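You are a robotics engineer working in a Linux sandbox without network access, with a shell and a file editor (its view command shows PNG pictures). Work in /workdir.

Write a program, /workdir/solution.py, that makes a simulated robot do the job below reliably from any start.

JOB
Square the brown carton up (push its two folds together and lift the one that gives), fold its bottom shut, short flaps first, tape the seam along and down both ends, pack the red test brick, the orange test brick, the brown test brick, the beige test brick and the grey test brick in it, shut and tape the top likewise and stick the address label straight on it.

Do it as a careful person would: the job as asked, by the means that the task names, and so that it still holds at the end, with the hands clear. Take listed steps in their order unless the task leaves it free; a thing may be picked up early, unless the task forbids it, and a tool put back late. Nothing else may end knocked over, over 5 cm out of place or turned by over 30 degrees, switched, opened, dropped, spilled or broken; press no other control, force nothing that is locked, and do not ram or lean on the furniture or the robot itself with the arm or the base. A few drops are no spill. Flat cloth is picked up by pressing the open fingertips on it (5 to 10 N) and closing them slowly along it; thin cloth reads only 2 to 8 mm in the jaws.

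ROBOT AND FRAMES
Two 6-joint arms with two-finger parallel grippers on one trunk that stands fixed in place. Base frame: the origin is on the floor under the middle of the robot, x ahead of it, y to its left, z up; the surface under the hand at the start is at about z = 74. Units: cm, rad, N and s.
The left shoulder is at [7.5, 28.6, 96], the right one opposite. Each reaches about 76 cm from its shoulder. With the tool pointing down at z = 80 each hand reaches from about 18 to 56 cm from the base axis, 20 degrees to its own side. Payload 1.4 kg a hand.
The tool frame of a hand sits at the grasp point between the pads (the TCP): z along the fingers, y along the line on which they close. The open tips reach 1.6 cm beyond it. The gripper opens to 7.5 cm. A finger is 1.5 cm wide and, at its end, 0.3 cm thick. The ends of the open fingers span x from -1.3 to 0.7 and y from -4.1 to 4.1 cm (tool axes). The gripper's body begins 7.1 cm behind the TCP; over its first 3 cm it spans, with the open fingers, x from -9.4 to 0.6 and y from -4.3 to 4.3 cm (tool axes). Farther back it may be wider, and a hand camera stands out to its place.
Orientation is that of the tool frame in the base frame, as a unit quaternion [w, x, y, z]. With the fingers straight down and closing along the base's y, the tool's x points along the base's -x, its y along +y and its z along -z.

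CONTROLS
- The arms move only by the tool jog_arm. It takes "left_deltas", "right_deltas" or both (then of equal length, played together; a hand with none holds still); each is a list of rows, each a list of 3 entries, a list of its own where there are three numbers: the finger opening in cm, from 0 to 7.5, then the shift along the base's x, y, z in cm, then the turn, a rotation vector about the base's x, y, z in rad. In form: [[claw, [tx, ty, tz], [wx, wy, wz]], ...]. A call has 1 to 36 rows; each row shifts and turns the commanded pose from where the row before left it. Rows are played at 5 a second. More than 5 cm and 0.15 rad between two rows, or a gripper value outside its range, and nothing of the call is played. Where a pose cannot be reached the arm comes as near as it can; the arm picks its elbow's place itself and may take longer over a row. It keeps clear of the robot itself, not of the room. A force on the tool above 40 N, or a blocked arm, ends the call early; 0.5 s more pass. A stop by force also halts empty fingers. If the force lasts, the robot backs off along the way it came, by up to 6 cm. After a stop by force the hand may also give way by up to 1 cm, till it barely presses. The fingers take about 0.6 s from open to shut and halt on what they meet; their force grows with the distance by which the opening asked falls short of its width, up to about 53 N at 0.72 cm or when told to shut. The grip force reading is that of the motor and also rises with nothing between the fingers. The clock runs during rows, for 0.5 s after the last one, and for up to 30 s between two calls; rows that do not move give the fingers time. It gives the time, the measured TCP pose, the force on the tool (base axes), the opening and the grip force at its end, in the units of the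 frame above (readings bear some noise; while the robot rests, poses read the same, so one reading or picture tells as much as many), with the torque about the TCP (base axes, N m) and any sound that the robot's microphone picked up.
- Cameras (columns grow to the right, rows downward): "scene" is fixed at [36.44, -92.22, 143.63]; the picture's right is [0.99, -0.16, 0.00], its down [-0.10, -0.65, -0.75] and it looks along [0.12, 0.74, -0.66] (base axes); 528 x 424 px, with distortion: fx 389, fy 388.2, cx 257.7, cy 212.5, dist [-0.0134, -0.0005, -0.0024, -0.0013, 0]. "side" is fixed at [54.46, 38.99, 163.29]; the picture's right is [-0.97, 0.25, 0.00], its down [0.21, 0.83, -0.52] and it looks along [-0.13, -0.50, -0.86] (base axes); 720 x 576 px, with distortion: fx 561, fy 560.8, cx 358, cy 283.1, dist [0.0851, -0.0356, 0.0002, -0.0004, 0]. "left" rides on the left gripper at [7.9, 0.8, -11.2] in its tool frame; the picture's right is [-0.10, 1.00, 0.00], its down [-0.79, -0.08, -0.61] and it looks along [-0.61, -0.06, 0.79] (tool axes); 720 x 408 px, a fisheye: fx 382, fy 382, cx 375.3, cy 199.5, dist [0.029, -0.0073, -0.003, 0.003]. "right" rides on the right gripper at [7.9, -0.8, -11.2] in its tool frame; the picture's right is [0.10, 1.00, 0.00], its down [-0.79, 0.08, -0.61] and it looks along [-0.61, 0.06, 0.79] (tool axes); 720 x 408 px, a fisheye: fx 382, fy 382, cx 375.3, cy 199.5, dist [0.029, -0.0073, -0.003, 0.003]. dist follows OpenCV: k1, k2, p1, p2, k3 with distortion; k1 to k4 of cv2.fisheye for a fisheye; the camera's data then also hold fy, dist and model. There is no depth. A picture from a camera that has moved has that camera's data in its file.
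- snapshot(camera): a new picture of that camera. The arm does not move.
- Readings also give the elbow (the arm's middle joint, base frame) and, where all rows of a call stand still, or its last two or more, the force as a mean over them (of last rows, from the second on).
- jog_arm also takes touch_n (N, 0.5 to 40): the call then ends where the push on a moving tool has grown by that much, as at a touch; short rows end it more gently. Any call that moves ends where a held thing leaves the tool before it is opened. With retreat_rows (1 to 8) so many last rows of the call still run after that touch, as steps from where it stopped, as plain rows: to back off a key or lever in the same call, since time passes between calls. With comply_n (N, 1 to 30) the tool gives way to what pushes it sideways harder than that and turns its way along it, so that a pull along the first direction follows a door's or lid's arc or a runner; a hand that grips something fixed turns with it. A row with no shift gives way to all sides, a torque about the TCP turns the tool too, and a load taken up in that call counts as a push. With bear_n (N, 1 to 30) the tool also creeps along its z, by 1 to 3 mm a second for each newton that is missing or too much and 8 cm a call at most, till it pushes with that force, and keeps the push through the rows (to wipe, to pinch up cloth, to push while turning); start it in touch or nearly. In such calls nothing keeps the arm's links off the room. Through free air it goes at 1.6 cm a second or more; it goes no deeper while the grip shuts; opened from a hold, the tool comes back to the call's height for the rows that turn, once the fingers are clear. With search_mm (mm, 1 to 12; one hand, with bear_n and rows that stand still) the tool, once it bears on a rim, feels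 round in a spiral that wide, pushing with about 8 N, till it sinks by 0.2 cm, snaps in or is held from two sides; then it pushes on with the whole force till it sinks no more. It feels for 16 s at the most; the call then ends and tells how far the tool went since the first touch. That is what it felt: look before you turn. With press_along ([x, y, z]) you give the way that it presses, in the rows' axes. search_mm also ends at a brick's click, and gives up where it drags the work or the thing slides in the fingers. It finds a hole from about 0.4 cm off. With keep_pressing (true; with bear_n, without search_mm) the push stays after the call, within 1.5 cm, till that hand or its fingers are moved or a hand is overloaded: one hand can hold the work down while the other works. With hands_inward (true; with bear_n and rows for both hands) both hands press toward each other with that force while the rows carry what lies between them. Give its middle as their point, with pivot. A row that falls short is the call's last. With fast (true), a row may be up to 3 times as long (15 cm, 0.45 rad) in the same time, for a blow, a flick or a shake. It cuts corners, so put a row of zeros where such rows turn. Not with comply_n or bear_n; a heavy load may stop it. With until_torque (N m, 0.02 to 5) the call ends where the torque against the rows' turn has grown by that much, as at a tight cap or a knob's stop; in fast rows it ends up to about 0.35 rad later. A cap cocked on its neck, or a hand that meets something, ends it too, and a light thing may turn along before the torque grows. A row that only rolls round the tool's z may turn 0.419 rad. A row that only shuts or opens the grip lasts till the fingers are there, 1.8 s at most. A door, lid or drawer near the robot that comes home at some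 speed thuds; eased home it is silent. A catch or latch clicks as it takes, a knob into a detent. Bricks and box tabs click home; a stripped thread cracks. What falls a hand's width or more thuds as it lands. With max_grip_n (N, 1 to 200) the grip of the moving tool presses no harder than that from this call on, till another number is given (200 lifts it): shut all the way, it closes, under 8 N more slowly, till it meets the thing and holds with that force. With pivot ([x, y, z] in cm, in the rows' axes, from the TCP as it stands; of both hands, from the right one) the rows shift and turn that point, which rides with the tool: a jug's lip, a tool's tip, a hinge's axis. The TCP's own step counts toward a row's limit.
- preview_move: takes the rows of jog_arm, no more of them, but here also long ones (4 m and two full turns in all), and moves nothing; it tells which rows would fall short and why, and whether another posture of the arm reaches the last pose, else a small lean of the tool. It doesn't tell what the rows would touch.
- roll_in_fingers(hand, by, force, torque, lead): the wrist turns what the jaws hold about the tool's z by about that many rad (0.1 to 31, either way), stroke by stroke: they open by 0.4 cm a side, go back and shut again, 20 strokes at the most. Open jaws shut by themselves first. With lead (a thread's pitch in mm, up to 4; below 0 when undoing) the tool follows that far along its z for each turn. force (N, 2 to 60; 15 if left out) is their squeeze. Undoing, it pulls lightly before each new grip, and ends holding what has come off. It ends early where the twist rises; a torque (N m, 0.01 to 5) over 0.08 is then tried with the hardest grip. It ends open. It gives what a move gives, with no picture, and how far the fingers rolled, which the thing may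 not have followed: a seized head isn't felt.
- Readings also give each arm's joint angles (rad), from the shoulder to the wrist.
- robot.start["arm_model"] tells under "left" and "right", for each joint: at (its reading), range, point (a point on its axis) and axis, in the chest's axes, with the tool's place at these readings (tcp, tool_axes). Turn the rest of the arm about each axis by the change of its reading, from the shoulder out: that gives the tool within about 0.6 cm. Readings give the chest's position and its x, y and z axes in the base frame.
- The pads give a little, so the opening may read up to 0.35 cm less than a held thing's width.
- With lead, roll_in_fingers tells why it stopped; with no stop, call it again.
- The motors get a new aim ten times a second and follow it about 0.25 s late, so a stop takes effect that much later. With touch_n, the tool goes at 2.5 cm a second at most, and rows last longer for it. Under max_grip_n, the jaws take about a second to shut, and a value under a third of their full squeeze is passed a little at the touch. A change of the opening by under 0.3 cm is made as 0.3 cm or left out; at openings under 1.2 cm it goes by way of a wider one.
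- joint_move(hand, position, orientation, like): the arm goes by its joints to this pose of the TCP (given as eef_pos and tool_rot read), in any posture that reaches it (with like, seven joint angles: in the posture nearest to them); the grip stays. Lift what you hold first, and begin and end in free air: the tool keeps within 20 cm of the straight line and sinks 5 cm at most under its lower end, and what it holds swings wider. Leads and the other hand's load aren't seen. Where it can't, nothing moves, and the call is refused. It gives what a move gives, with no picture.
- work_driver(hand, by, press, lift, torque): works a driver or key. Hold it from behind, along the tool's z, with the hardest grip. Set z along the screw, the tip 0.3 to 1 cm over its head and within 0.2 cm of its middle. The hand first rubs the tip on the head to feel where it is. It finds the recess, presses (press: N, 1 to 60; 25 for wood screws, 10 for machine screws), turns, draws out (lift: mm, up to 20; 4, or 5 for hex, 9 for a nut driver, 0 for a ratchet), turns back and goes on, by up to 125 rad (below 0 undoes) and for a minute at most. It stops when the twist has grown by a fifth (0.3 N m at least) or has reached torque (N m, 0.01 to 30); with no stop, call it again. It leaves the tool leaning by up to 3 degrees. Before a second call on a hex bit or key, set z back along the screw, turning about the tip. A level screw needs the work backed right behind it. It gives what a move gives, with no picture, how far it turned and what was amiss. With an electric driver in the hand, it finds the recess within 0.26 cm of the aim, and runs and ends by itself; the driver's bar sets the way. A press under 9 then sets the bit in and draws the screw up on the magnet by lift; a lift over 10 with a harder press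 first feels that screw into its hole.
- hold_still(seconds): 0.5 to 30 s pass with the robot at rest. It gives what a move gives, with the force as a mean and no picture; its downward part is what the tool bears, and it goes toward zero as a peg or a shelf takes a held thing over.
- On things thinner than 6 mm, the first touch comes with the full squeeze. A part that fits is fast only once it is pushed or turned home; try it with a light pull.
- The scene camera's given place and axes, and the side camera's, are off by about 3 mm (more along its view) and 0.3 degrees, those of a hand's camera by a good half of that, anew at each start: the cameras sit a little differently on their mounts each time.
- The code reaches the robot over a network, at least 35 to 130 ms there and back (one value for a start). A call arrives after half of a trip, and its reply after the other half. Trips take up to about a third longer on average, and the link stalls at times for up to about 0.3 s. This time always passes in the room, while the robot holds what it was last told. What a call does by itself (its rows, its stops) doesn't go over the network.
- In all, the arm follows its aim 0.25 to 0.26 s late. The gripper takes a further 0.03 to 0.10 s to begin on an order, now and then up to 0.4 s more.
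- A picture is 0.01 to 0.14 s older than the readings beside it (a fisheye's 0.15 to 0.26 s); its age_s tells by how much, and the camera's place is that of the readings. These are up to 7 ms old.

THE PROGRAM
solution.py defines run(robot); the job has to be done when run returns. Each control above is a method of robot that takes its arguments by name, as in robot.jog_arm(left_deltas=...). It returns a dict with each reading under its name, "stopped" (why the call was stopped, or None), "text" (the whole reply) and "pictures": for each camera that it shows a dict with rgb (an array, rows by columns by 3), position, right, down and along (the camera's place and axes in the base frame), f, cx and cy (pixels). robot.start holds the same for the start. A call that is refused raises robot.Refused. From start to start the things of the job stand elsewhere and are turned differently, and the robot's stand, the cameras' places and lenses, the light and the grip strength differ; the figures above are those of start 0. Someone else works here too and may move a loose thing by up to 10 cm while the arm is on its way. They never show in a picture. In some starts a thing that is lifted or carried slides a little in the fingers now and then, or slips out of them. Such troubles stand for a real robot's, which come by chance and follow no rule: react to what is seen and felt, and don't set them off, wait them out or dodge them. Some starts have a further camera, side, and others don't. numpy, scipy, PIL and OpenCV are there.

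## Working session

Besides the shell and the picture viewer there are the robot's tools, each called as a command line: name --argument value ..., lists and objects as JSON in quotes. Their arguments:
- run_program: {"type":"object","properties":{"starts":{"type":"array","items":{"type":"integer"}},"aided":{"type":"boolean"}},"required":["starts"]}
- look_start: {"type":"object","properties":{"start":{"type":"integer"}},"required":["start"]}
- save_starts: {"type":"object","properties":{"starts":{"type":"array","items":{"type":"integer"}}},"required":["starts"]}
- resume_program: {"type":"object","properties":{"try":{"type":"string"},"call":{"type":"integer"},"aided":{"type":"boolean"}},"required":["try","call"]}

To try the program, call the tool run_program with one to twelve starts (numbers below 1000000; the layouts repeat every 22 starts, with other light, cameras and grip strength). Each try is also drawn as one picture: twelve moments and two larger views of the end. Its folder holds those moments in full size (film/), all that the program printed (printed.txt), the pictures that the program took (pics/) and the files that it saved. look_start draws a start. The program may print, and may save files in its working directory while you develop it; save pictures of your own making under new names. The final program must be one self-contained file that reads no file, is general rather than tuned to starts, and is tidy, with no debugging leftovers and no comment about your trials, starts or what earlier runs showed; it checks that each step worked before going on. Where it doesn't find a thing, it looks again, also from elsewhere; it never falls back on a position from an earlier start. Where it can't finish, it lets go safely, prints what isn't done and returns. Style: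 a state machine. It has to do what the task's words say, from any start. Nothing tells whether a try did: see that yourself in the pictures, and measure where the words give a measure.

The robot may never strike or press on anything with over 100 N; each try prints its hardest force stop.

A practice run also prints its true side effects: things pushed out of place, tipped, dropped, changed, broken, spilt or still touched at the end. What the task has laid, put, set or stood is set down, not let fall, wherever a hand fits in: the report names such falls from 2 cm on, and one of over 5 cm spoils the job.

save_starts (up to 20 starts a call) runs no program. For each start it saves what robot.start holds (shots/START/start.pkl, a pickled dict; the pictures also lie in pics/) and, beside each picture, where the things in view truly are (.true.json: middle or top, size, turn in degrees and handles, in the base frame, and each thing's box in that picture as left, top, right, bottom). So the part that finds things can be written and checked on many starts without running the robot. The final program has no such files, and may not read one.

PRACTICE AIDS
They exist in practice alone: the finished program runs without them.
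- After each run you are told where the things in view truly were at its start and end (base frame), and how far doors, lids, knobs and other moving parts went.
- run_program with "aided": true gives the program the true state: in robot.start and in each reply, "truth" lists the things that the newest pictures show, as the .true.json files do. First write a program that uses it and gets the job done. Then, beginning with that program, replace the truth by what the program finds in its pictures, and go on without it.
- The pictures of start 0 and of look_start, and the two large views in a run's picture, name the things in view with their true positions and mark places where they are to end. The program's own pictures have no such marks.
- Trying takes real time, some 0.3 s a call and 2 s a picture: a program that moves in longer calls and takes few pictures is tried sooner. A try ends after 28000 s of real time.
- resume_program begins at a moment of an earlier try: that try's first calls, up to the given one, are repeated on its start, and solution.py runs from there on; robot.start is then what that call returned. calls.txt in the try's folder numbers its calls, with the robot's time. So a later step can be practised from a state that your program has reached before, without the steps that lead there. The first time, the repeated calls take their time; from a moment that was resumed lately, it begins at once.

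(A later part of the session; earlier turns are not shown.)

View /workdir/runs/072_start197/film.png

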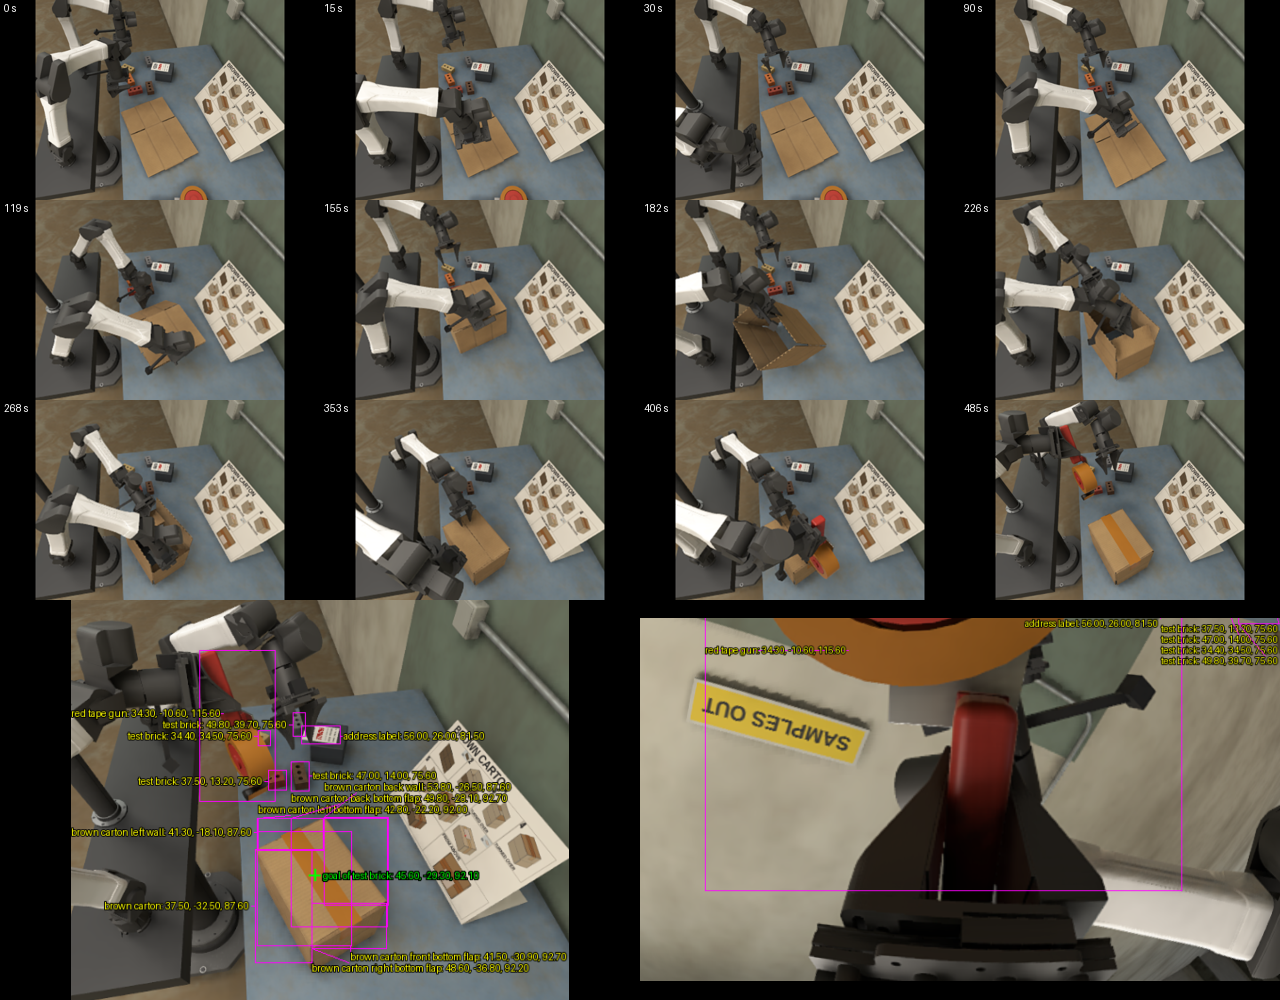

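```bash
cd /workdir; wc -l src/*.py; cat src/a_base.py src/b_rig.py
```

```text
   203 src/a_base.py
   145 src/b_rig.py
    65 src/c_clear.py
   163 src/c_shapes.py
   337 src/d_eyes.py
   144 src/e_job.py
    79 src/f_gun.py
   217 src/g_square.py
   230 src/h_flaps.py
   148 src/i_tape.py
   220 src/j_pack.py
   130 src/k_label.py
   139 src/z_job.py
  2220 total
import itertools
import math
import re
from collections import Counter
from contextlib import suppress
from functools import lru_cache, partial

import cv2
import numpy as np
from scipy.optimize import least_squares
from scipy.spatial.transform import Rotation

X, Y, Z = np.eye(3)
HANDS = ("left", "right")
OPEN = 7.5
TABLE = 74.0
TIP = np.array([0, 0, 1.6])


def vec(*v):
    return np.array(v, float)


def unit(v):
    v = np.asarray(v, float)
    return v / np.linalg.norm(v)


def from_rotvec(v):
    return cv2.Rodrigues(np.array(v, float))[0]


def rotvec(R):
    return Rotation.from_matrix(R).as_rotvec()


def turn(axis, degrees):
    """Rotation matrix about an axis."""
    return from_rotvec(unit(axis) * math.radians(degrees))


def frame(z, x_hint):
    """Tool axes with the fingers along z and the camera's side towards x_hint."""
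    z = unit(z)
    x = unit(np.asarray(x_hint, float) - z * np.dot(x_hint, z))
    return np.column_stack([x, np.cross(z, x), z])


def wrap(degrees, period=360.0):
    return (degrees + period / 2) % period - period / 2


class Pose:
    """A place and axes; a * b chains two poses, a(points) maps points."""

    def __init__(self, p=(0, 0, 0), R=None):
        self.p = np.array(p, float)
        self.R = np.eye(3) if R is None else np.array(R, float)

    def __mul__(self, other):
        return Pose(self.p + self.R @ other.p, self.R @ other.R)

    def __call__(self, points):
        return np.asarray(points, float) @ self.R.T + self.p

    def inv(self):
        return Pose(-self.R.T @ self.p, self.R.T)

    def shifted(self, d):
        return Pose(self.p + np.asarray(d, float), self.R)

    def turned(self, R, about=None):
        about = self.p if about is None else np.asarray(about, float)
        return Pose(about + R @ (self.p - about), R @ self.R)

    def towards(self, other, t):
        return Pose(self.p + t * (other.p - self.p), from_rotvec(t * rotvec(other.R @ self.R.T)) @ self.R)

    def gap(self, other):
        """Distance in cm and angle in degrees to another pose."""
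        return np.linalg.norm(other.p - self.p), math.degrees(np.linalg.norm(rotvec(other.R @ self.R.T)))


class Arm:
    """The six joints of one arm in closed form; the left arm mirrors the right."""

    LIMITS = np.array([[-148, 173], [-88, 118], [14, 175], [-88, 88], [2, 178], [-118, 118]], float)
    RESERVE = np.array([[3, -3], [3, -3], [12, -3], [3, -3], [3, -3], [3, -3]], float)
    SPRINGS = np.radians([8000, 8000, 8000, 1000, 1000, 1000])  # N cm per degree
    UPPER, FORE, FORE_TILT, WRIST, HAND, OFFSET = 26.4, 25.22, 13.76, 7.4, 16.63, 4.4

    def __init__(self, hand, error=np.zeros(9)):
        self.sign = 1 if hand == "right" else -1
        self.calibrate(error)

    def calibrate(self, error):
        """error holds the degrees by which each joint stands beyond its reading, then the tool's shift in mid reach."""
        self.offsets = np.array(error[:6], float)
        self.limits = self.LIMITS + self.offsets[:, None]
        self.base = vec(6, -30 * self.sign, 96)
        middle = Pose((38, -18 * self.sign, 85), frame(-Z, -X))
        self.base = self.base + middle.p + error[6:9] - self.chain(self.solve(middle)[0] + self.offsets)[0].p

    def solve(self, pose):
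        """Joint angles in degrees for a pose, and the reach left over in cm."""
        x, _, z = pose.R.T
        wrist = pose.p - self.OFFSET * x - self.HAND * z - self.base
        out = unit(vec(wrist[0], wrist[1], 0))
        pitch = math.atan2(-z[2], z @ out)
        yaw = math.asin(np.clip(z @ np.cross(Z, out), -1, 1))
        under = -math.sin(pitch) * out - math.cos(pitch) * Z
        roll = math.atan2(np.cross(under, x) @ z, under @ x)
        r, h = wrist @ out - 2 - self.WRIST * math.cos(pitch), wrist[2] + self.WRIST * math.sin(pitch)
        span = math.hypot(r, h)
        bend = math.acos(np.clip((span ** 2 - self.UPPER ** 2 - self.FORE ** 2) / (2 * self.UPPER * self.FORE), -1, 1))
        lean = math.atan2(r, h) - math.atan2(self.FORE * math.sin(bend), self.UPPER + self.FORE * math.cos(bend))
        swing, lean, bend, pitch, yaw, roll = np.degrees([math.atan2(out[1], out[0]), lean, bend, pitch, yaw, roll])
        elbow = bend + self.FORE_TILT
        q = vec(self.sign * swing, lean, elbow, wrap(pitch - lean - elbow + 90), 90 - self.sign * yaw, self.sign * roll)
        return q, self.UPPER + self.FORE - span

    def chain(self, q):
        """The tool's pose at these joint angles, with each joint's axis and a point on it."""
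        s = self.sign
        R, at = turn(Z, s * q[0]), self.base
        axes, points = [s * Z], [at]
        links = [(2 * X, Y, q[1]), (self.UPPER * Z, Y, q[2] - 90),
                 (self.FORE * (turn(Y, -self.FORE_TILT) @ X), Y, q[3]),
                 (self.WRIST * X, -s * Z, q[4] - 90), (0 * X, s * X, q[5])]
        for link, axis, angle in links:
            at = at + R @ link
            axes.append(R @ axis)
            points.append(at)
            R = R @ turn(axis, angle)
        tool = Pose(at, R) * Pose((self.HAND, 0, -self.OFFSET), frame(X, -Z))
        return tool, np.array(axes), np.array(points)

    def lean(self, pose, force, at=None):
        """The command under which the soft arm rests at a pose while it exerts a force at a point."""
        q, _ = self.solve(pose)
        tool, axes, points = self.chain(q)
        at = pose(TIP) if at is None else at
        bent = self.chain(q + np.cross(axes, at - points) @ force / self.SPRINGS)[0]
        return bent * tool.inv() * pose

    def nearest(self, pose):
        """The pose itself if it is within reach, else one that keeps its fingertips and gives up some of its turn."""
        low, high = (self.limits + self.RESERVE).T
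        q, spare = self.solve(pose)
        if spare > 0 and (low <= q).all() and (q <= high).all():
            return pose

        def miss(angles):
            tool = self.chain(angles)[0]
            return np.r_[tool(TIP) - pose(TIP), 4 * rotvec(tool.R @ pose.R.T)]

        return self.chain(least_squares(miss, np.clip(q, low + 0.1, high - 0.1), bounds=(low, high), max_nfev=25).x)[0]

    def swing(self, start, end):
        """The poses, one a row, on the way from one pose to another with every joint turning evenly."""
        a, b = (self.solve(self.nearest(pose))[0] for pose in (start, end))
        count = max(1, math.ceil(np.abs(b - a).max() / 6))
        return [self.chain(a + (i + 1) / count * (b - a))[0] for i in range(count)]

    def margin(self, *poses):
        """Degrees to the nearest joint limit over these poses; a cm of spare reach counts as ten."""
        worst = np.inf
        for pose in poses:
            q, spare = self.solve(pose)
            worst = min(worst, (q - self.limits[:, 0]).min(), (self.limits[:, 1] - q).min(), 10 * spare)
        return worst


ARMS = {hand: Arm(hand) for hand in HANDS}  # as they truly are, once calibrated
NOMINAL = {hand: Arm(hand) for hand in HANDS}  # as the robot takes them to be


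def tip(R, point):
    """The tool pose with these axes whose fingertips are at a point."""
    return Pose(np.asarray(point, float) - R @ TIP, R)


def heading(azimuth, dip, camera=-Z):
    """Tool axes with the fingers pointing along an azimuth and so many degrees below the horizon."""
    return frame(turn(Z, azimuth) @ turn(Y, dip) @ X, camera)


def plumb(ahead, left):
    """Tool axes with the camera to the left and the fingers pointing down, swung ahead and left by so many degrees."""
    return turn(Y, -ahead) @ turn(X, left) @ frame(-Z, Y)


def level(point, yaw):
    return Pose(point, turn(Z, yaw))


def yaw_of(pose):
    return math.degrees(math.atan2(pose.R[1, 0], pose.R[0, 0]))


def nudge(step):
    """A small pose from a shift in cm and a rotation vector in degrees."""
    return Pose(step[:3], from_rotvec(np.radians(step[3:6])))


class Setback(Exception):
    """A step did not work out; the state named, or else the same one, is to be tried next."""

    def __init__(self, reason, state=None):
        super().__init__(reason)
        self.state = state


class Rig:
    """Both arms: keeps track of the poses aimed at and plays paths as rows, with the joints' friction made up for."""

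    FRICTION = vec(0.27, 0.9, 0.35, 0.57, 0.47, 0.42)  # degrees by which each joint trails its command
    SAG = vec(0, 0.15, -0.8, 0, 0, 0)

    def __init__(self, robot):
        self.robot = robot
        self.last = robot.start
        self.aim = {h: self.pose(h) for h in HANDS}
        self.sent = {h: self.reading(h) for h in HANDS}
        self.drag = {h: np.zeros(6) for h in HANDS}
        self.claw = {h: OPEN for h in HANDS}
        self.heard = Counter()

    def reading(self, hand):
        w, x, y, z = self.last[hand + "_tool_rot"]
        return Pose(self.last[hand + "_eef_pos"], Rotation.from_quat([x, y, z, w]).as_matrix())

    def joints(self, hand):
        return np.degrees(np.delete(self.last[hand + "_joint angles"], 2))

    def pose(self, hand):
        return ARMS[hand].chain(self.joints(hand) + ARMS[hand].offsets)[0]

    def calibrate(self, hand, error):
        arm = ARMS[hand]
        motors = arm.solve(self.aim[hand])[0] - arm.offsets
        arm.calibrate(error)
        self.aim[hand] = arm.chain(motors + arm.offsets)[0]

    def force(self, hand):
        return np.array(self.last.get(hand + "_mean force", self.last[hand + "_wrist_force"]))

    def width(self, hand):
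        return self.last[hand + "_grip_width"]

    def commands(self, hand, poses):
        """What to command for these poses: each joint leads by its friction, in the way that it goes."""
        arm, out = ARMS[hand], []
        low, high = (arm.LIMITS + arm.RESERVE / 2).T
        before = arm.solve(self.aim[hand])[0]
        for pose in poses:
            q = arm.solve(pose)[0]
            self.drag[hand] = np.clip(self.drag[hand] + np.clip(3 * (q - before), -0.7, 0.7), -1, 1)
            motors = q - arm.offsets + self.drag[hand] * self.FRICTION + self.SAG
            out.append(NOMINAL[hand].chain(np.clip(motors, low, high))[0])
            before = q
        return out

    def even(self, paths):
        """The same paths with every step that is too long for a row split up."""
        out, before = {h: [] for h in paths}, dict(self.aim)
        for step in zip(*paths.values()):
            gaps = [before[h].gap(pose) for h, (pose, _) in zip(paths, step)]
            n = max(1, *(math.ceil(max(d / 3.6, a / 6.5)) for d, a in gaps))
            for h, (pose, claw) in zip(paths, step):
                out[h] += [(before[h].towards(pose, (i + 1) / n), claw) for i in range(n)]
                before[h] = pose
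        return out

    def play(self, paths, **options):
        """Plays, for each hand named, a list of (pose, opening), one a row. Tells whether all rows ran."""
        paths = {h: [(ARMS[h].nearest(pose), claw) for pose, claw in path] for h, path in paths.items()}
        count = max(len(path) for path in paths.values())
        paths = self.even({h: list(path) + [path[-1]] * (count - len(path)) for h, path in paths.items()})
        count = max(len(path) for path in paths.values())
        calls = -(-count // 36)
        size = -(-count // calls)
        for first in range(0, count, size):
            parts = {h: path[first:first + size] for h, path in paths.items()}
            sent = {h: self.commands(h, [pose for pose, _ in part]) for h, part in parts.items()}
            rows = {h + "_deltas": [[float(claw), (b.p - a.p).tolist(), rotvec(b.R @ a.R.T).tolist()]
                                    for a, b, (_, claw) in zip([self.sent[h]] + sent[h], sent[h], part)]
                    for h, part in parts.items()}
            try:
                self.last = self.robot.jog_arm(**rows, **options)
            except self.robot.Refused as refusal:
                raise Setback(f"a move was refused: {refusal}") from refusal
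            self.heard.update(re.findall(r"\w+", self.last.get("heard") or ""))
            short = re.search(r"out of reach.*?row (\d+)", self.last["text"])
            row = int(short[1]) - 1 if short else -1
            for hand, part in parts.items():
                self.aim[hand], self.sent[hand], self.claw[hand] = part[row][0], sent[hand][row], part[row][1]
                if self.last["stopped"]:
                    self.aim[hand], self.sent[hand] = self.pose(hand), self.reading(hand)
            if self.last["stopped"] or short:
                return False
        return True

    def move(self, speed=3.0, spin=6.0, rest=1, claws=None, options=None, **goals):
        """Takes the hands named through their poses in straight lines, in step with each other."""
        goals = {h: [g] if isinstance(g, Pose) else list(g) for h, g in goals.items()}
        claws = {**self.claw, **(claws or {})}
        paths = {h: [] for h in goals}
        here = dict(self.aim)
        for k in range(max(len(g) for g in goals.values())):
            there = {h: g[min(k, len(g) - 1)] for h, g in goals.items()}
            gaps = [here[h].gap(there[h]) for h in goals]
            n = max(1, *(math.ceil(max(d / speed, a / spin) - 1e-6) for d, a in gaps))
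            for h in goals:
                paths[h] += [(here[h].towards(there[h], (i + 1) / n), claws[h]) for i in range(n)]
            here = there
        return self.play({h: path + [path[-1]] * rest for h, path in paths.items()}, **(options or {}))

    def grip(self, hand, claw, rows=3, **options):
        return self.play({hand: [(self.aim[hand], claw)] * rows}, **options)

    def wait(self, seconds):
        self.last = self.robot.hold_still(seconds=seconds)

    def glide(self, claws=None, **goals):
        """Takes the hands named through their poses with every joint turning evenly."""
        claws, paths = {**self.claw, **(claws or {})}, {}
        for hand, goal in goals.items():
            stops = [self.aim[hand], *([goal] if isinstance(goal, Pose) else goal)]
            poses = [pose for a, b in zip(stops, stops[1:]) for pose in ARMS[hand].swing(a, b)]
            paths[hand] = [(pose, claws[hand]) for pose in poses + poses[-1:]]
        return self.play(paths)

    def settle(self, within=0.35, **expected):
        """In free air, corrects the command till the tools are read where they are expected."""
        expected = {hand: ARMS[hand].nearest(pose) for hand, pose in expected.items()}
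        for _ in range(2):
            goals = {}
            for hand, pose in expected.items():
                distance, angle = self.pose(hand).gap(pose)
                if distance > within or angle > 2:
                    goals[hand] = self.aim[hand]
                    self.aim[hand] = self.pose(hand) * pose.inv() * self.aim[hand]
                    self.sent[hand] = self.commands(hand, [self.aim[hand]])[0]
            if not goals:
                break
            self.move(**goals, speed=1.5)
```

```bash
cd /workdir; cat src/h_flaps.py src/i_tape.py
```

```text
CREASE = 45


def on_flap(out, angle, radius, lift=0.0):
    """A point over a flap's outer face and that face's normal, in the carton's frame.

    out is the way that the flap's wall faces; angle is 0 for an open flap and 90 for a shut one."""
    hinge = LONG * out if out[0] else SHORT * out - 0.4 * Z
    fold = turn(np.cross(out, Z), angle)
    return hinge + fold @ (radius * Z + lift * out), fold @ out


class Folding(Squaring):
    """Folding the upper flaps of the standing carton."""

    @property
    def box(self):
        return rim(self.upright, self.carton.numbers)

    def at(self, hand, R, point, force=(0, 0, 0)):
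        """The command that holds the fingertips at a point of the carton, pushing with a force."""
        return ARMS[hand].lean(self.box * tip(R, point), self.box.R @ vec(*force))

    def bearing(self, force):
        """The command with which the left hand bears on the carton with a force, or with as much of it as the soft arm
        allows: an arm that trails its command by more than 9 cm counts as blocked."""
        commands = (ARMS["left"].lean(self.rest, self.box.R @ vec(*force) * share) for share in 0.97 ** np.arange(70))
        return next((command for command in commands if command.gap(self.rig.pose("left"))[0] < 8.5), self.rest)

    def bear_down(self, pose, push):
        """Presses the left fingertips down at a pose, from the height at which they are read to be."""
        self.rest = pose.shifted((self.rig.pose("left")(TIP) - pose(TIP)) * Z)
        return self.rig.move(left=self.bearing((0, 0, -push)), speed=1, rest=2)

    def ready(self, claws, hover):
        """Takes the hands to their poses by the standing carton, hover(), and follows it if it is seen to stand elsewhere."""
        for _ in range(3):
            before, poses = self.box, hover()
            for hand, pose in poses.items():
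                self.travel(hand, pose, claws[hand])
            self.rig.settle(**poses)
            if not self.look(self.carton, "scene", *poses, count=60, unfold=False):
                break
            distance, angle = before.gap(self.box)
            if distance < 2 and angle < 7:
                return
        raise Setback("the carton was not where it had been", "seek_carton")

    def astray(self, distance=4.5, angle=11):
        """Whether the carton stands too far from the work place."""
        return np.greater(on_table(self.carton.numbers).gap(on_table(self.work_place)), (distance, angle)).any()

    def poke(self, hand, side, angle, push=0.0, lift=0.5):
        """The closed fingertips on the short flap at the left (side 1) or the right (side -1)."""
        point, normal = on_flap(side * Y, angle, 6.5, lift)
        if hand == "left":
            R = heading(-88, 24, -X)
        elif side < 0:
            R = plumb(np.interp(angle, [0, 90, 148], [32, 18, 10]), np.interp(angle, [0, 90, 148], [5, -16, -20]))
        else:
            R = plumb(np.interp(angle, [40, 90, 148], [25, 18, 10]), np.interp(angle, [40, 90, 148], [-18, -5, 8]))
        return self.at(hand, R, point, -push * normal)

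    def by_right_flap(self, angle, radius=5.0, down=0.0):
        """The right hand with the right short flap between its fingers."""
        R = turn(-X, angle) @ turn(Y, -25) @ frame(-Z, -X)
        pose = self.at("right", R, on_flap(-Y, angle, radius)[0], (0, 0, -down))
        return pose.turned(turn(Z, self.carton.numbers[3] - 90), self.box(-SHORT * Y))

    def draw_to_work_place(self):
        """Pinches the right short flap and slides the carton by it. Gives that flap's angle."""
        rig, angle = self.rig, min(self.carton.numbers[7], CREASE)
        self.ready({"left": OPEN, "right": 5}, lambda: {"left": VIEW_CARTON["left"], "right": self.by_right_flap(angle, 11)})
        rig.move(right=[self.by_right_flap(angle, radius) for radius in (10, 5)], speed=1.2)
        rig.grip("right", 0)
        self.note("pinched %.2f" % rig.width("right"))
        if rig.width("right") < 0.12:
            raise Setback("the short flap is not in the fingers", "seek_carton")
        self.carton.numbers[:4] = *self.work_place, 90
        rig.move(right=self.by_right_flap(angle, down=0.3), speed=1, spin=3)
        return angle

    def shift_carton(self):
        """Brings the open carton back to the work place."""
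        angle = self.draw_to_work_place()
        self.rig.grip("right", 4)
        self.rig.move(right=self.by_right_flap(angle, 11), speed=2)
        self.inspect()
        return self.broken_off

    def crease_flaps(self):
        """The open tube shears away from a push. So the right hand bends its short flap in while pinching it, which
        wedges the walls square; then the left hand bends the other one as far."""
        rig, at_right, at_left = self.rig, self.draw_to_work_place(), min(self.carton.numbers[5], CREASE)
        rig.move(right=[self.by_right_flap(angle, down=1.5) for angle in np.linspace(at_right, CREASE + 3, 5)], speed=1, spin=4, rest=2)
        self.note("rolled")
        self.travel("left", self.poke("left", 1, at_left, lift=4.5), 0)
        rig.move(left=[self.poke("left", 1, angle, 3.5) for angle in np.linspace(at_left, CREASE, 4)], speed=1, rest=4)
        self.note("creased")
        rig.move(left=self.poke("left", 1, 24, lift=4), right=[self.by_right_flap(angle, down=0.5) for angle in (34, 24)], speed=1.2, spin=4)
        rig.grip("right", 4)
        rig.move(right=self.by_right_flap(24, 11), speed=2)
        self.carton.numbers[[5, 7]] = 24

    def short_flaps(self):
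        """Folds both short flaps in together, then each in turn far past shut, so that they stay down."""
        rig, deepest = self.rig, 136 if self.upright else 147
        _, at_left, _, at_right = np.minimum(self.carton.numbers[4:], 40)
        self.ready({"left": 0, "right": 0}, lambda: {"right": self.poke("right", -1, at_right, lift=4), "left": self.poke("left", 1, at_left, lift=4)})
        if self.astray() and self.visits["shift_carton"] < 4:
            raise Setback("the carton has been moved", "shift_carton")
        sweep = [(a, f) for a, f in ((-10, 0), (0, 0), (15, 3), (30, 4), (50, 4), (70, 4), (88, 3)) if a > min(at_left, at_right) - 8]
        rig.move(left=[self.poke("left", 1, a, f) for a, f in sweep], right=[self.poke("right", -1, a, f) for a, f in sweep], speed=1)
        self.note("both")
        rig.move(right=[self.poke("right", -1, a, 4) for a in (110, 125, deepest)], speed=1)
        rig.wait(8)
        self.note("right over")
        rig.move(right=[self.poke("right", -1, a) for a in (120, 90, 65)], left=[self.poke("left", 1, a) for a in (70, 45, 25)], speed=1.5)
        back = self.at("left", heading(-88, 14, -X), (0, LENGTH / 2 + 0.5, -3))
        rig.move(left=[self.poke("left", 1, 0, lift=4), back.shifted(2 * self.box.R[:, 1]), back])
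        rig.move(right=[self.poke("right", 1, 40, lift=5), self.poke("right", 1, 40)])
        rig.move(right=[self.poke("right", 1, a, 4) for a in (65, 90, 110, 125, deepest)], speed=1)
        rig.wait(8)
        self.note("left over")
        rig.move(right=[self.poke("right", 1, a) for a in (120, 90, 65)], speed=1.5)
        rig.move(right=rig.aim["right"].shifted(9 * Z), left=back.shifted(6 * self.box.R[:, 1] + 5 * Z))
        self.carton.numbers[[5, 7]] = self.carton.expected[[5, 7]] = 82
        self.inspect()
        if self.carton.numbers[[5, 7]].min() < 45:
            raise Setback("the short flaps do not stay down")

    def on_near(self, across, height, dip, force=(0, 0, 0)):
        return self.at("right", heading(12, dip), (across, -3, height), force)

    def on_far(self, angle, roll, opening=0.0, radius=7.0, force=(0, 0, 0), along=8.0, dip=20):
        """The left hand with its far finger on the far flap, rolled with it by so much."""
        rolled = turn(-Y, roll)
        point = on_flap(X, angle, radius, 0.17)[0] + along * Y - rolled @ X * max(opening, 0.35) / 2
        return self.at("left", rolled @ heading(-90, dip), point, force)

    def on_seam(self):
        """The left fingertips astride the seam near its left end, as steep as reach allows, since the arm is stiffer so."""
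        poses = [self.box * tip(heading(-90, dip), (0, 8.5, 0)) for dip in (56, 52, 48, 42)]
        return next((pose for pose in poses if ARMS["left"].margin(pose) > 12), poses[-1])

    def over_short_flaps(self, height, push=0.0):
        """The right hand across both short flaps: its fingertips on the left one and the corner of its body on the right one."""
        return self.at("right", plumb(5, 45), (-3.4, 6, height), (0, 0, -push))

    def roll_far_flap(self, *angles, lead=0, rest=2):
        self.rig.move(left=[self.on_far(a, a + lead, force=(0, 0, -1)) for a in angles], speed=1, spin=5, rest=rest)

    def pinch_far_flap(self, angle):
        """Takes the far flap in the left hand, and by it draws the carton to the work place if need be."""
        rig = self.rig
        self.ready({"left": OPEN, "right": 0}, lambda: {"right": self.on_near(-13, 8, 45), "left": self.on_far(angle, angle, along=16)})
        rig.move(left=self.on_far(angle, angle), speed=1.5)
        rig.move(left=self.on_far(angle, angle, force=(0, 0, -1)), claws={"left": 0}, rest=3)
        self.note("pinched %.2f" % rig.width("left"))
        if not 0.12 < rig.width("left") < 0.8:
            raise Setback("the far flap is not in the fingers", "seek_carton")
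        if self.astray(3.5, 9) and self.tries < 3:
            self.travel("right", VIEW_CARTON["right"])
            self.carton.numbers[:3] = self.work_place
            rig.move(left=self.on_far(angle, angle), speed=0.7, spin=2, rest=3)
            rig.grip("left", OPEN)
            raise Setback("the carton had to be drawn back to the work place", "seek_carton")

    def start_far_flap(self):
        """Short flaps that stand a little high jam the long ones. They are held down till the far flap is over them."""
        rig = self.rig
        self.travel("right", self.over_short_flaps(11))
        rig.move(right=[self.over_short_flaps(2.5)], speed=1.5, rest=0)
        rig.move(right=[self.over_short_flaps(-0.8), self.over_short_flaps(-0.8, 5)], speed=0.8, rest=2)
        self.note("bridged", ["left"])
        self.roll_far_flap(20, 40, 52, lead=6)
        self.note("started w%.2f" % rig.width("left"))
        rig.move(right=self.over_short_flaps(11), speed=2)
        if rig.width("left") > 0.8:
            raise Setback("the far flap does not give", "seek_carton")

    def fold_near_flap(self, far, firm):
        """The right fingertips push the near flap shut, against the left hand's pinch, and stay on it."""
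        rig = self.rig
        self.travel("right", self.on_near(-12, 7.3, 45))
        self.roll_far_flap(far)
        held = rig.pose("left").inv() * self.box
        for steps in (((-9, 7.3, 45, 2, 0), (-5.5, 6.5, 45, 6, 2), (-3, 4, 50, 4, 5)), ((-3, 0.3, 55, 0, 8),)):
            rig.move(right=[self.on_near(across, height, dip, (ahead * firm, 0, -down)) for across, height, dip, ahead, down in steps],
                     left=[self.on_far(far, far, force=(-ahead * firm, 0, -1)) for *_, ahead, _ in steps], speed=1, rest=2)
            pinch = (self.box * held.inv())(TIP)
            box = self.box.turned(turn(Z, wrap(yaw_of(rig.pose("left") * held) - yaw_of(self.box))), pinch)
            self.carton.numbers[:3] = *(box.p + rig.pose("left")(TIP) - pinch)[:2], yaw_of(box)
            self.note("follow %s tip %s" % (self.carton.numbers[:3].round(1), self.box.inv()(rig.pose("right")(TIP)).round(1)))
            if self.box.inv()(rig.pose("right")(TIP))[0] < -7:
                raise Setback("the near flap does not give", "seek_carton")

    def fold_far_flap(self, far):
        """Creases the far flap, then pushes it shut with one finger of the opened left hand, which so holds both flaps."""
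        rig = self.rig
        self.roll_far_flap(*(a for a in (20, 40, 60, 72) if a > far), lead=6, rest=15)
        self.note("far 72")
        self.roll_far_flap(58, 45, rest=1)
        rig.play({"left": [(self.on_far(45, roll, w, 7.5, (-1, 0, -1)), w) for roll, w in zip(np.linspace(45, 0, 10), np.linspace(1.5, 6, 10))]})
        self.note("opened")
        for angle, dip, force, w in ((45, 24, 0, 6), (60, 30, 4, 5), (75, 36, 5, 4), (90, 42, 6, 4)):
            normal = on_flap(X, angle, 0)[1]
            rig.move(left=self.on_far(angle, 0, w, 7, -force * normal, 6, dip).shifted(0.6 * Z), claws={"left": w}, speed=1)
        for pose in (self.box * tip(heading(-90, 42), (0, 6, 0)), self.on_seam(), self.on_seam()):
            self.bear_down(pose, 10)
        self.holding = True
        self.note("pressed")

    def long_flaps(self):
        rig, (far, near) = self.rig, np.minimum(self.carton.numbers[[4, 6]], 55)
        self.pinch_far_flap(far)
        if far < 25 and (self.upright or self.tries):
            self.start_far_flap()
            far = 48
        far = far if far > 25 else 0
        self.fold_near_flap(far, near < 25)
        self.fold_far_flap(far)
        rig.move(right=[self.on_near(-5, 6, 50), self.on_near(-10, 10, 50).shifted(-8 * Y)])
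        self.carton.numbers[3:] = self.carton.expected[3:] = 90
        self.travel("right", VIEW_CARTON["right"], OPEN)
        seen = self.look(self.carton, "scene", *HANDS, count=60, unfold=False) and self.carton.sure(60, 0.7)
        if not seen or self.carton.numbers[[4, 6]].min() < 75:
            raise Setback("the long flaps are not shut", "seek_carton")


TAIL = 5.8  # how far the roller goes down each end wall
END = LENGTH / 2 + ROLLER
RIPS = 16  # the tape is heard to come off the roll about once in 2.3 cm


def held_gun(hand, grip, numbers):
    """The gun in the hand, shifted and turned there by six numbers."""
    return [(hand * nudge(numbers) * grip.inv() * pose, part) for pose, part in GUN]


class Taping(Folding):
    """Taping the seam from the right end wall to the left one, while the left hand holds the carton."""

    def stage_gun(self):
        """Lays the gun where the grip for taping is within reach."""
        if self.reach(WORK, self.gun.numbers) < 4:
            room = blocks_of(self.carton.parts())
            self.move_gun(next((p for p in PARKING[:2] if clearance(body_points(gun_shape(p)), room) > 9), PARKING[1]))

    def gun_at(self, along, height, slope):
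        """The gun with its roller at a point over the seam; slope is the handle's, 90 when upright."""
        nose = -(turn(X, slope) @ Y)
        return self.box * Pose((0, along, height), np.column_stack([nose, np.cross(-X, nose), -X]))

    def roller(self, along, height, slope, force=(0, 0)):
        """The command with which the roller presses there, along the seam and upward."""
        gun, arm = self.gun_at(along, height, slope), ARMS["right"]
        return arm.lean(arm.lean(gun * self.gun_grip, self.box.R @ vec(0, *force), gun.p), GUN_WEIGHT * Z, gun(BALANCE))

    def roller_place(self):
        return (self.box.inv() * self.rig.pose("right") * self.gun_grip.inv()).p

    def roll(self, *steps, speed=0.5, **left):
        """Takes the roller through places, each with its slope and force."""
        ran = self.rig.move(right=[self.roller(*step) for step in steps], speed=speed, spin=3, rest=2, **left)
        self.note("roll %s -> %s rips %d" % (np.round(steps[-1][:3], 1), self.roller_place().round(1), self.rig.heard["rip"]), roller=True)
        self.check_gun()
        if not ran:
            raise Setback("the taping was stopped")

    def brace(self, force):
        """Changes the left hand's push on the carton."""
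        if not self.rig.move(left=self.bearing(force), speed=1.5):
            raise Setback("the left hand could not bear on the carton")

    def give_way(self, side):
        """Takes the carton to have slid as far as the roller, which presses on an end wall, has got."""
        slid = self.roller_place()[1] - side * END
        self.carton.numbers[:2] += slid * self.box.R[:2, 1]
        if abs(slid) > 4:
            raise Setback("the carton slid away under the roller", "seek_carton")

    def fetch_gun(self):
        """Takes the gun to the right end wall, and finds how it truly sits in the hand and where that wall is."""
        rig, before = self.rig, self.box
        if not self.gun_grip:
            self.take_gun(WORK)
        self.travel("right", self.roller(-END - 5, 2, 95))
        self.check_gun()
        rig.settle(right=self.gun_at(-END - 5, 2, 95) * self.gun_grip)
        gun = Thing(partial(held_gun, rig.pose("right"), self.gun_grip), np.zeros(6), (0.8, 0.4, 0.5, 2, 4, 2))
        shots = self.eyes.shoot("scene", *HANDS)
        self.eyes.fit([gun], shots, (2.0, 1.5, 1.0, 0.6, 0.4), others=self.carton.parts())
        self.note("gun fit %s %d/%d" % (gun.numbers, gun.matched, gun.seen))
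        if gun.sure(30):
            self.gun_grip = self.gun_grip * nudge(gun.numbers).inv()
        if not self.eyes.refind(self.carton, shots, 40, gun.parts(), unfold=False) or np.greater(before.gap(self.box), (3, 8)).any():
            raise Setback("the carton was not where it had been", "seek_carton")

    def hold_flaps(self):
        """Sets the left fingertips on flaps that tape already keeps shut."""
        self.ready({"left": 4}, lambda: {"left": self.on_seam().shifted(5 * Z)})
        self.rig.move(left=[self.on_seam().shifted(Z), ARMS["left"].lean(self.on_seam(), -4 * Z)], speed=1, rest=2)
        self.bear_down(self.on_seam(), 10)
        self.holding = True

    def tape_right_end(self):
        """Presses the tape's end on the wall, against the left hand's push, and rolls up to the edge."""
        roll, force = self.roll, 7 + min(self.tries, 2)
        roll((-END - 2, -TAIL, 107), speed=1.5)
        roll((-END, -TAIL, 107), (-END, -TAIL, 107, (2.5, 0)), left=[self.bearing((0, -2, -20)), self.bearing((0, -9, -20))])
        roll((-END, -TAIL, 107, (force, 0)), speed=1)
        self.give_way(-1)
        roll((-END, -TAIL + 0.4, 107, (force, 0)), (-END, -0.3, 107, (force, 0.5)), speed=0.4)
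        self.give_way(-1)
        roll((-END, -0.3, 105, (0.5, 0)), left=self.bearing((0, -1, -10)), speed=1)

    def hold(self, height, force=(0, 0, 0)):
        """The left fingertips over the far flap, beside the gun's path."""
        return self.at("left", heading(-130, 10) @ turn(Z, -40), (5.5, 9, height + 0.4), force)

    def tape_top(self):
        """Tapes the first third, which then holds the flaps while the left hand moves aside, and rolls on to the left edge."""
        rig, roll = self.rig, self.roll
        roll((-END, 2, 98), (-11.2, 2.2, 88), speed=0.8)
        roll((-11.2, 1.37, 86), (-11.2, 1.37, 86, (0, -8)))
        if self.roller_place()[2] < 0:
            raise Setback("the roller missed the top")
        roll((-3, 1.37, 80, (0.5, -8)), speed=0.6)
        rig.move(left=[self.at("left", heading(-90, 45), (0, 7.5, 2.5)), self.hold(3)], speed=1.5)
        rig.move(left=[self.hold(0.6), self.hold(0.6, (0, 0, -3))], claws={"left": 0}, speed=1)
        self.bear_down(self.hold(0.6), 30)
        roll((4, 1.37, 60, (0.5, -8)), (11.4, 1.37, 42, (0.3, -7)), speed=0.6)

    def tape_left_end(self):
        roll, force = self.roll, 6 + min(self.tries, 2)
        roll((11.6, 1.5, 42), (END + 0.8, 1.2, 40), (END + 0.6, -0.8, 40), speed=0.8)
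        roll((END, -0.8, 40), (END, -0.8, 40, (-2.5, 0)), left=[self.bearing((0, 1, -20)), self.bearing((0, 7, -20))])
        roll((END, -1, 40, (-force, -0.3)), (END, -TAIL, 40, (-force, -0.3)), speed=0.4)
        self.give_way(1)

    def cut_tape(self):
        """Tilts the blade into the tape, lets the carton go and draws the gun away."""
        rig, roll = self.rig, self.roll
        roll((END, -TAIL, 50, (-3, 0)), speed=1)
        self.note("cut? %s" % rig.heard)
        roll((END + 0.5, -TAIL, 45), speed=1)
        self.brace((0, 0, -3))
        rig.move(left=[self.hold(5), self.at("left", heading(-110, 20), (14, 26, 12)), Pose((44, 22, 100), heading(-70, 25))], claws={"left": OPEN})
        self.holding = False
        roll((END + 1.5, -TAIL, 62), (END + 6, -TAIL + 1, 70), speed=0.8)
        roll((END + 6, 9, 65), speed=1.5)

    def tape(self):
        """Runs the gun over the seam, and once more if too little tape was heard to come off the roll."""
        rips = self.rig.heard["rip"]
        if not self.holding:
            self.hold_flaps()
        self.fetch_gun()
        self.tape_right_end()
        self.tape_top()
        self.tape_left_end()
        self.cut_tape()
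        self.note("rips %s" % self.rig.heard, ["left"])
        if rips < self.rig.heard["rip"] < RIPS:
            raise Setback("the tape has not taken everywhere")
        if self.rig.heard["rip"] < RIPS / 2:
            raise Setback("no tape came off the roll")
        self.rig.heard.clear()
        self.seams += 1

    def stow_gun(self):
        """Lays the gun down again where it was taken from."""
        if self.gun_grip:
            self.lay_gun(self.gun.numbers)
        return "fetch_label" if self.upright else "lay_over"
```

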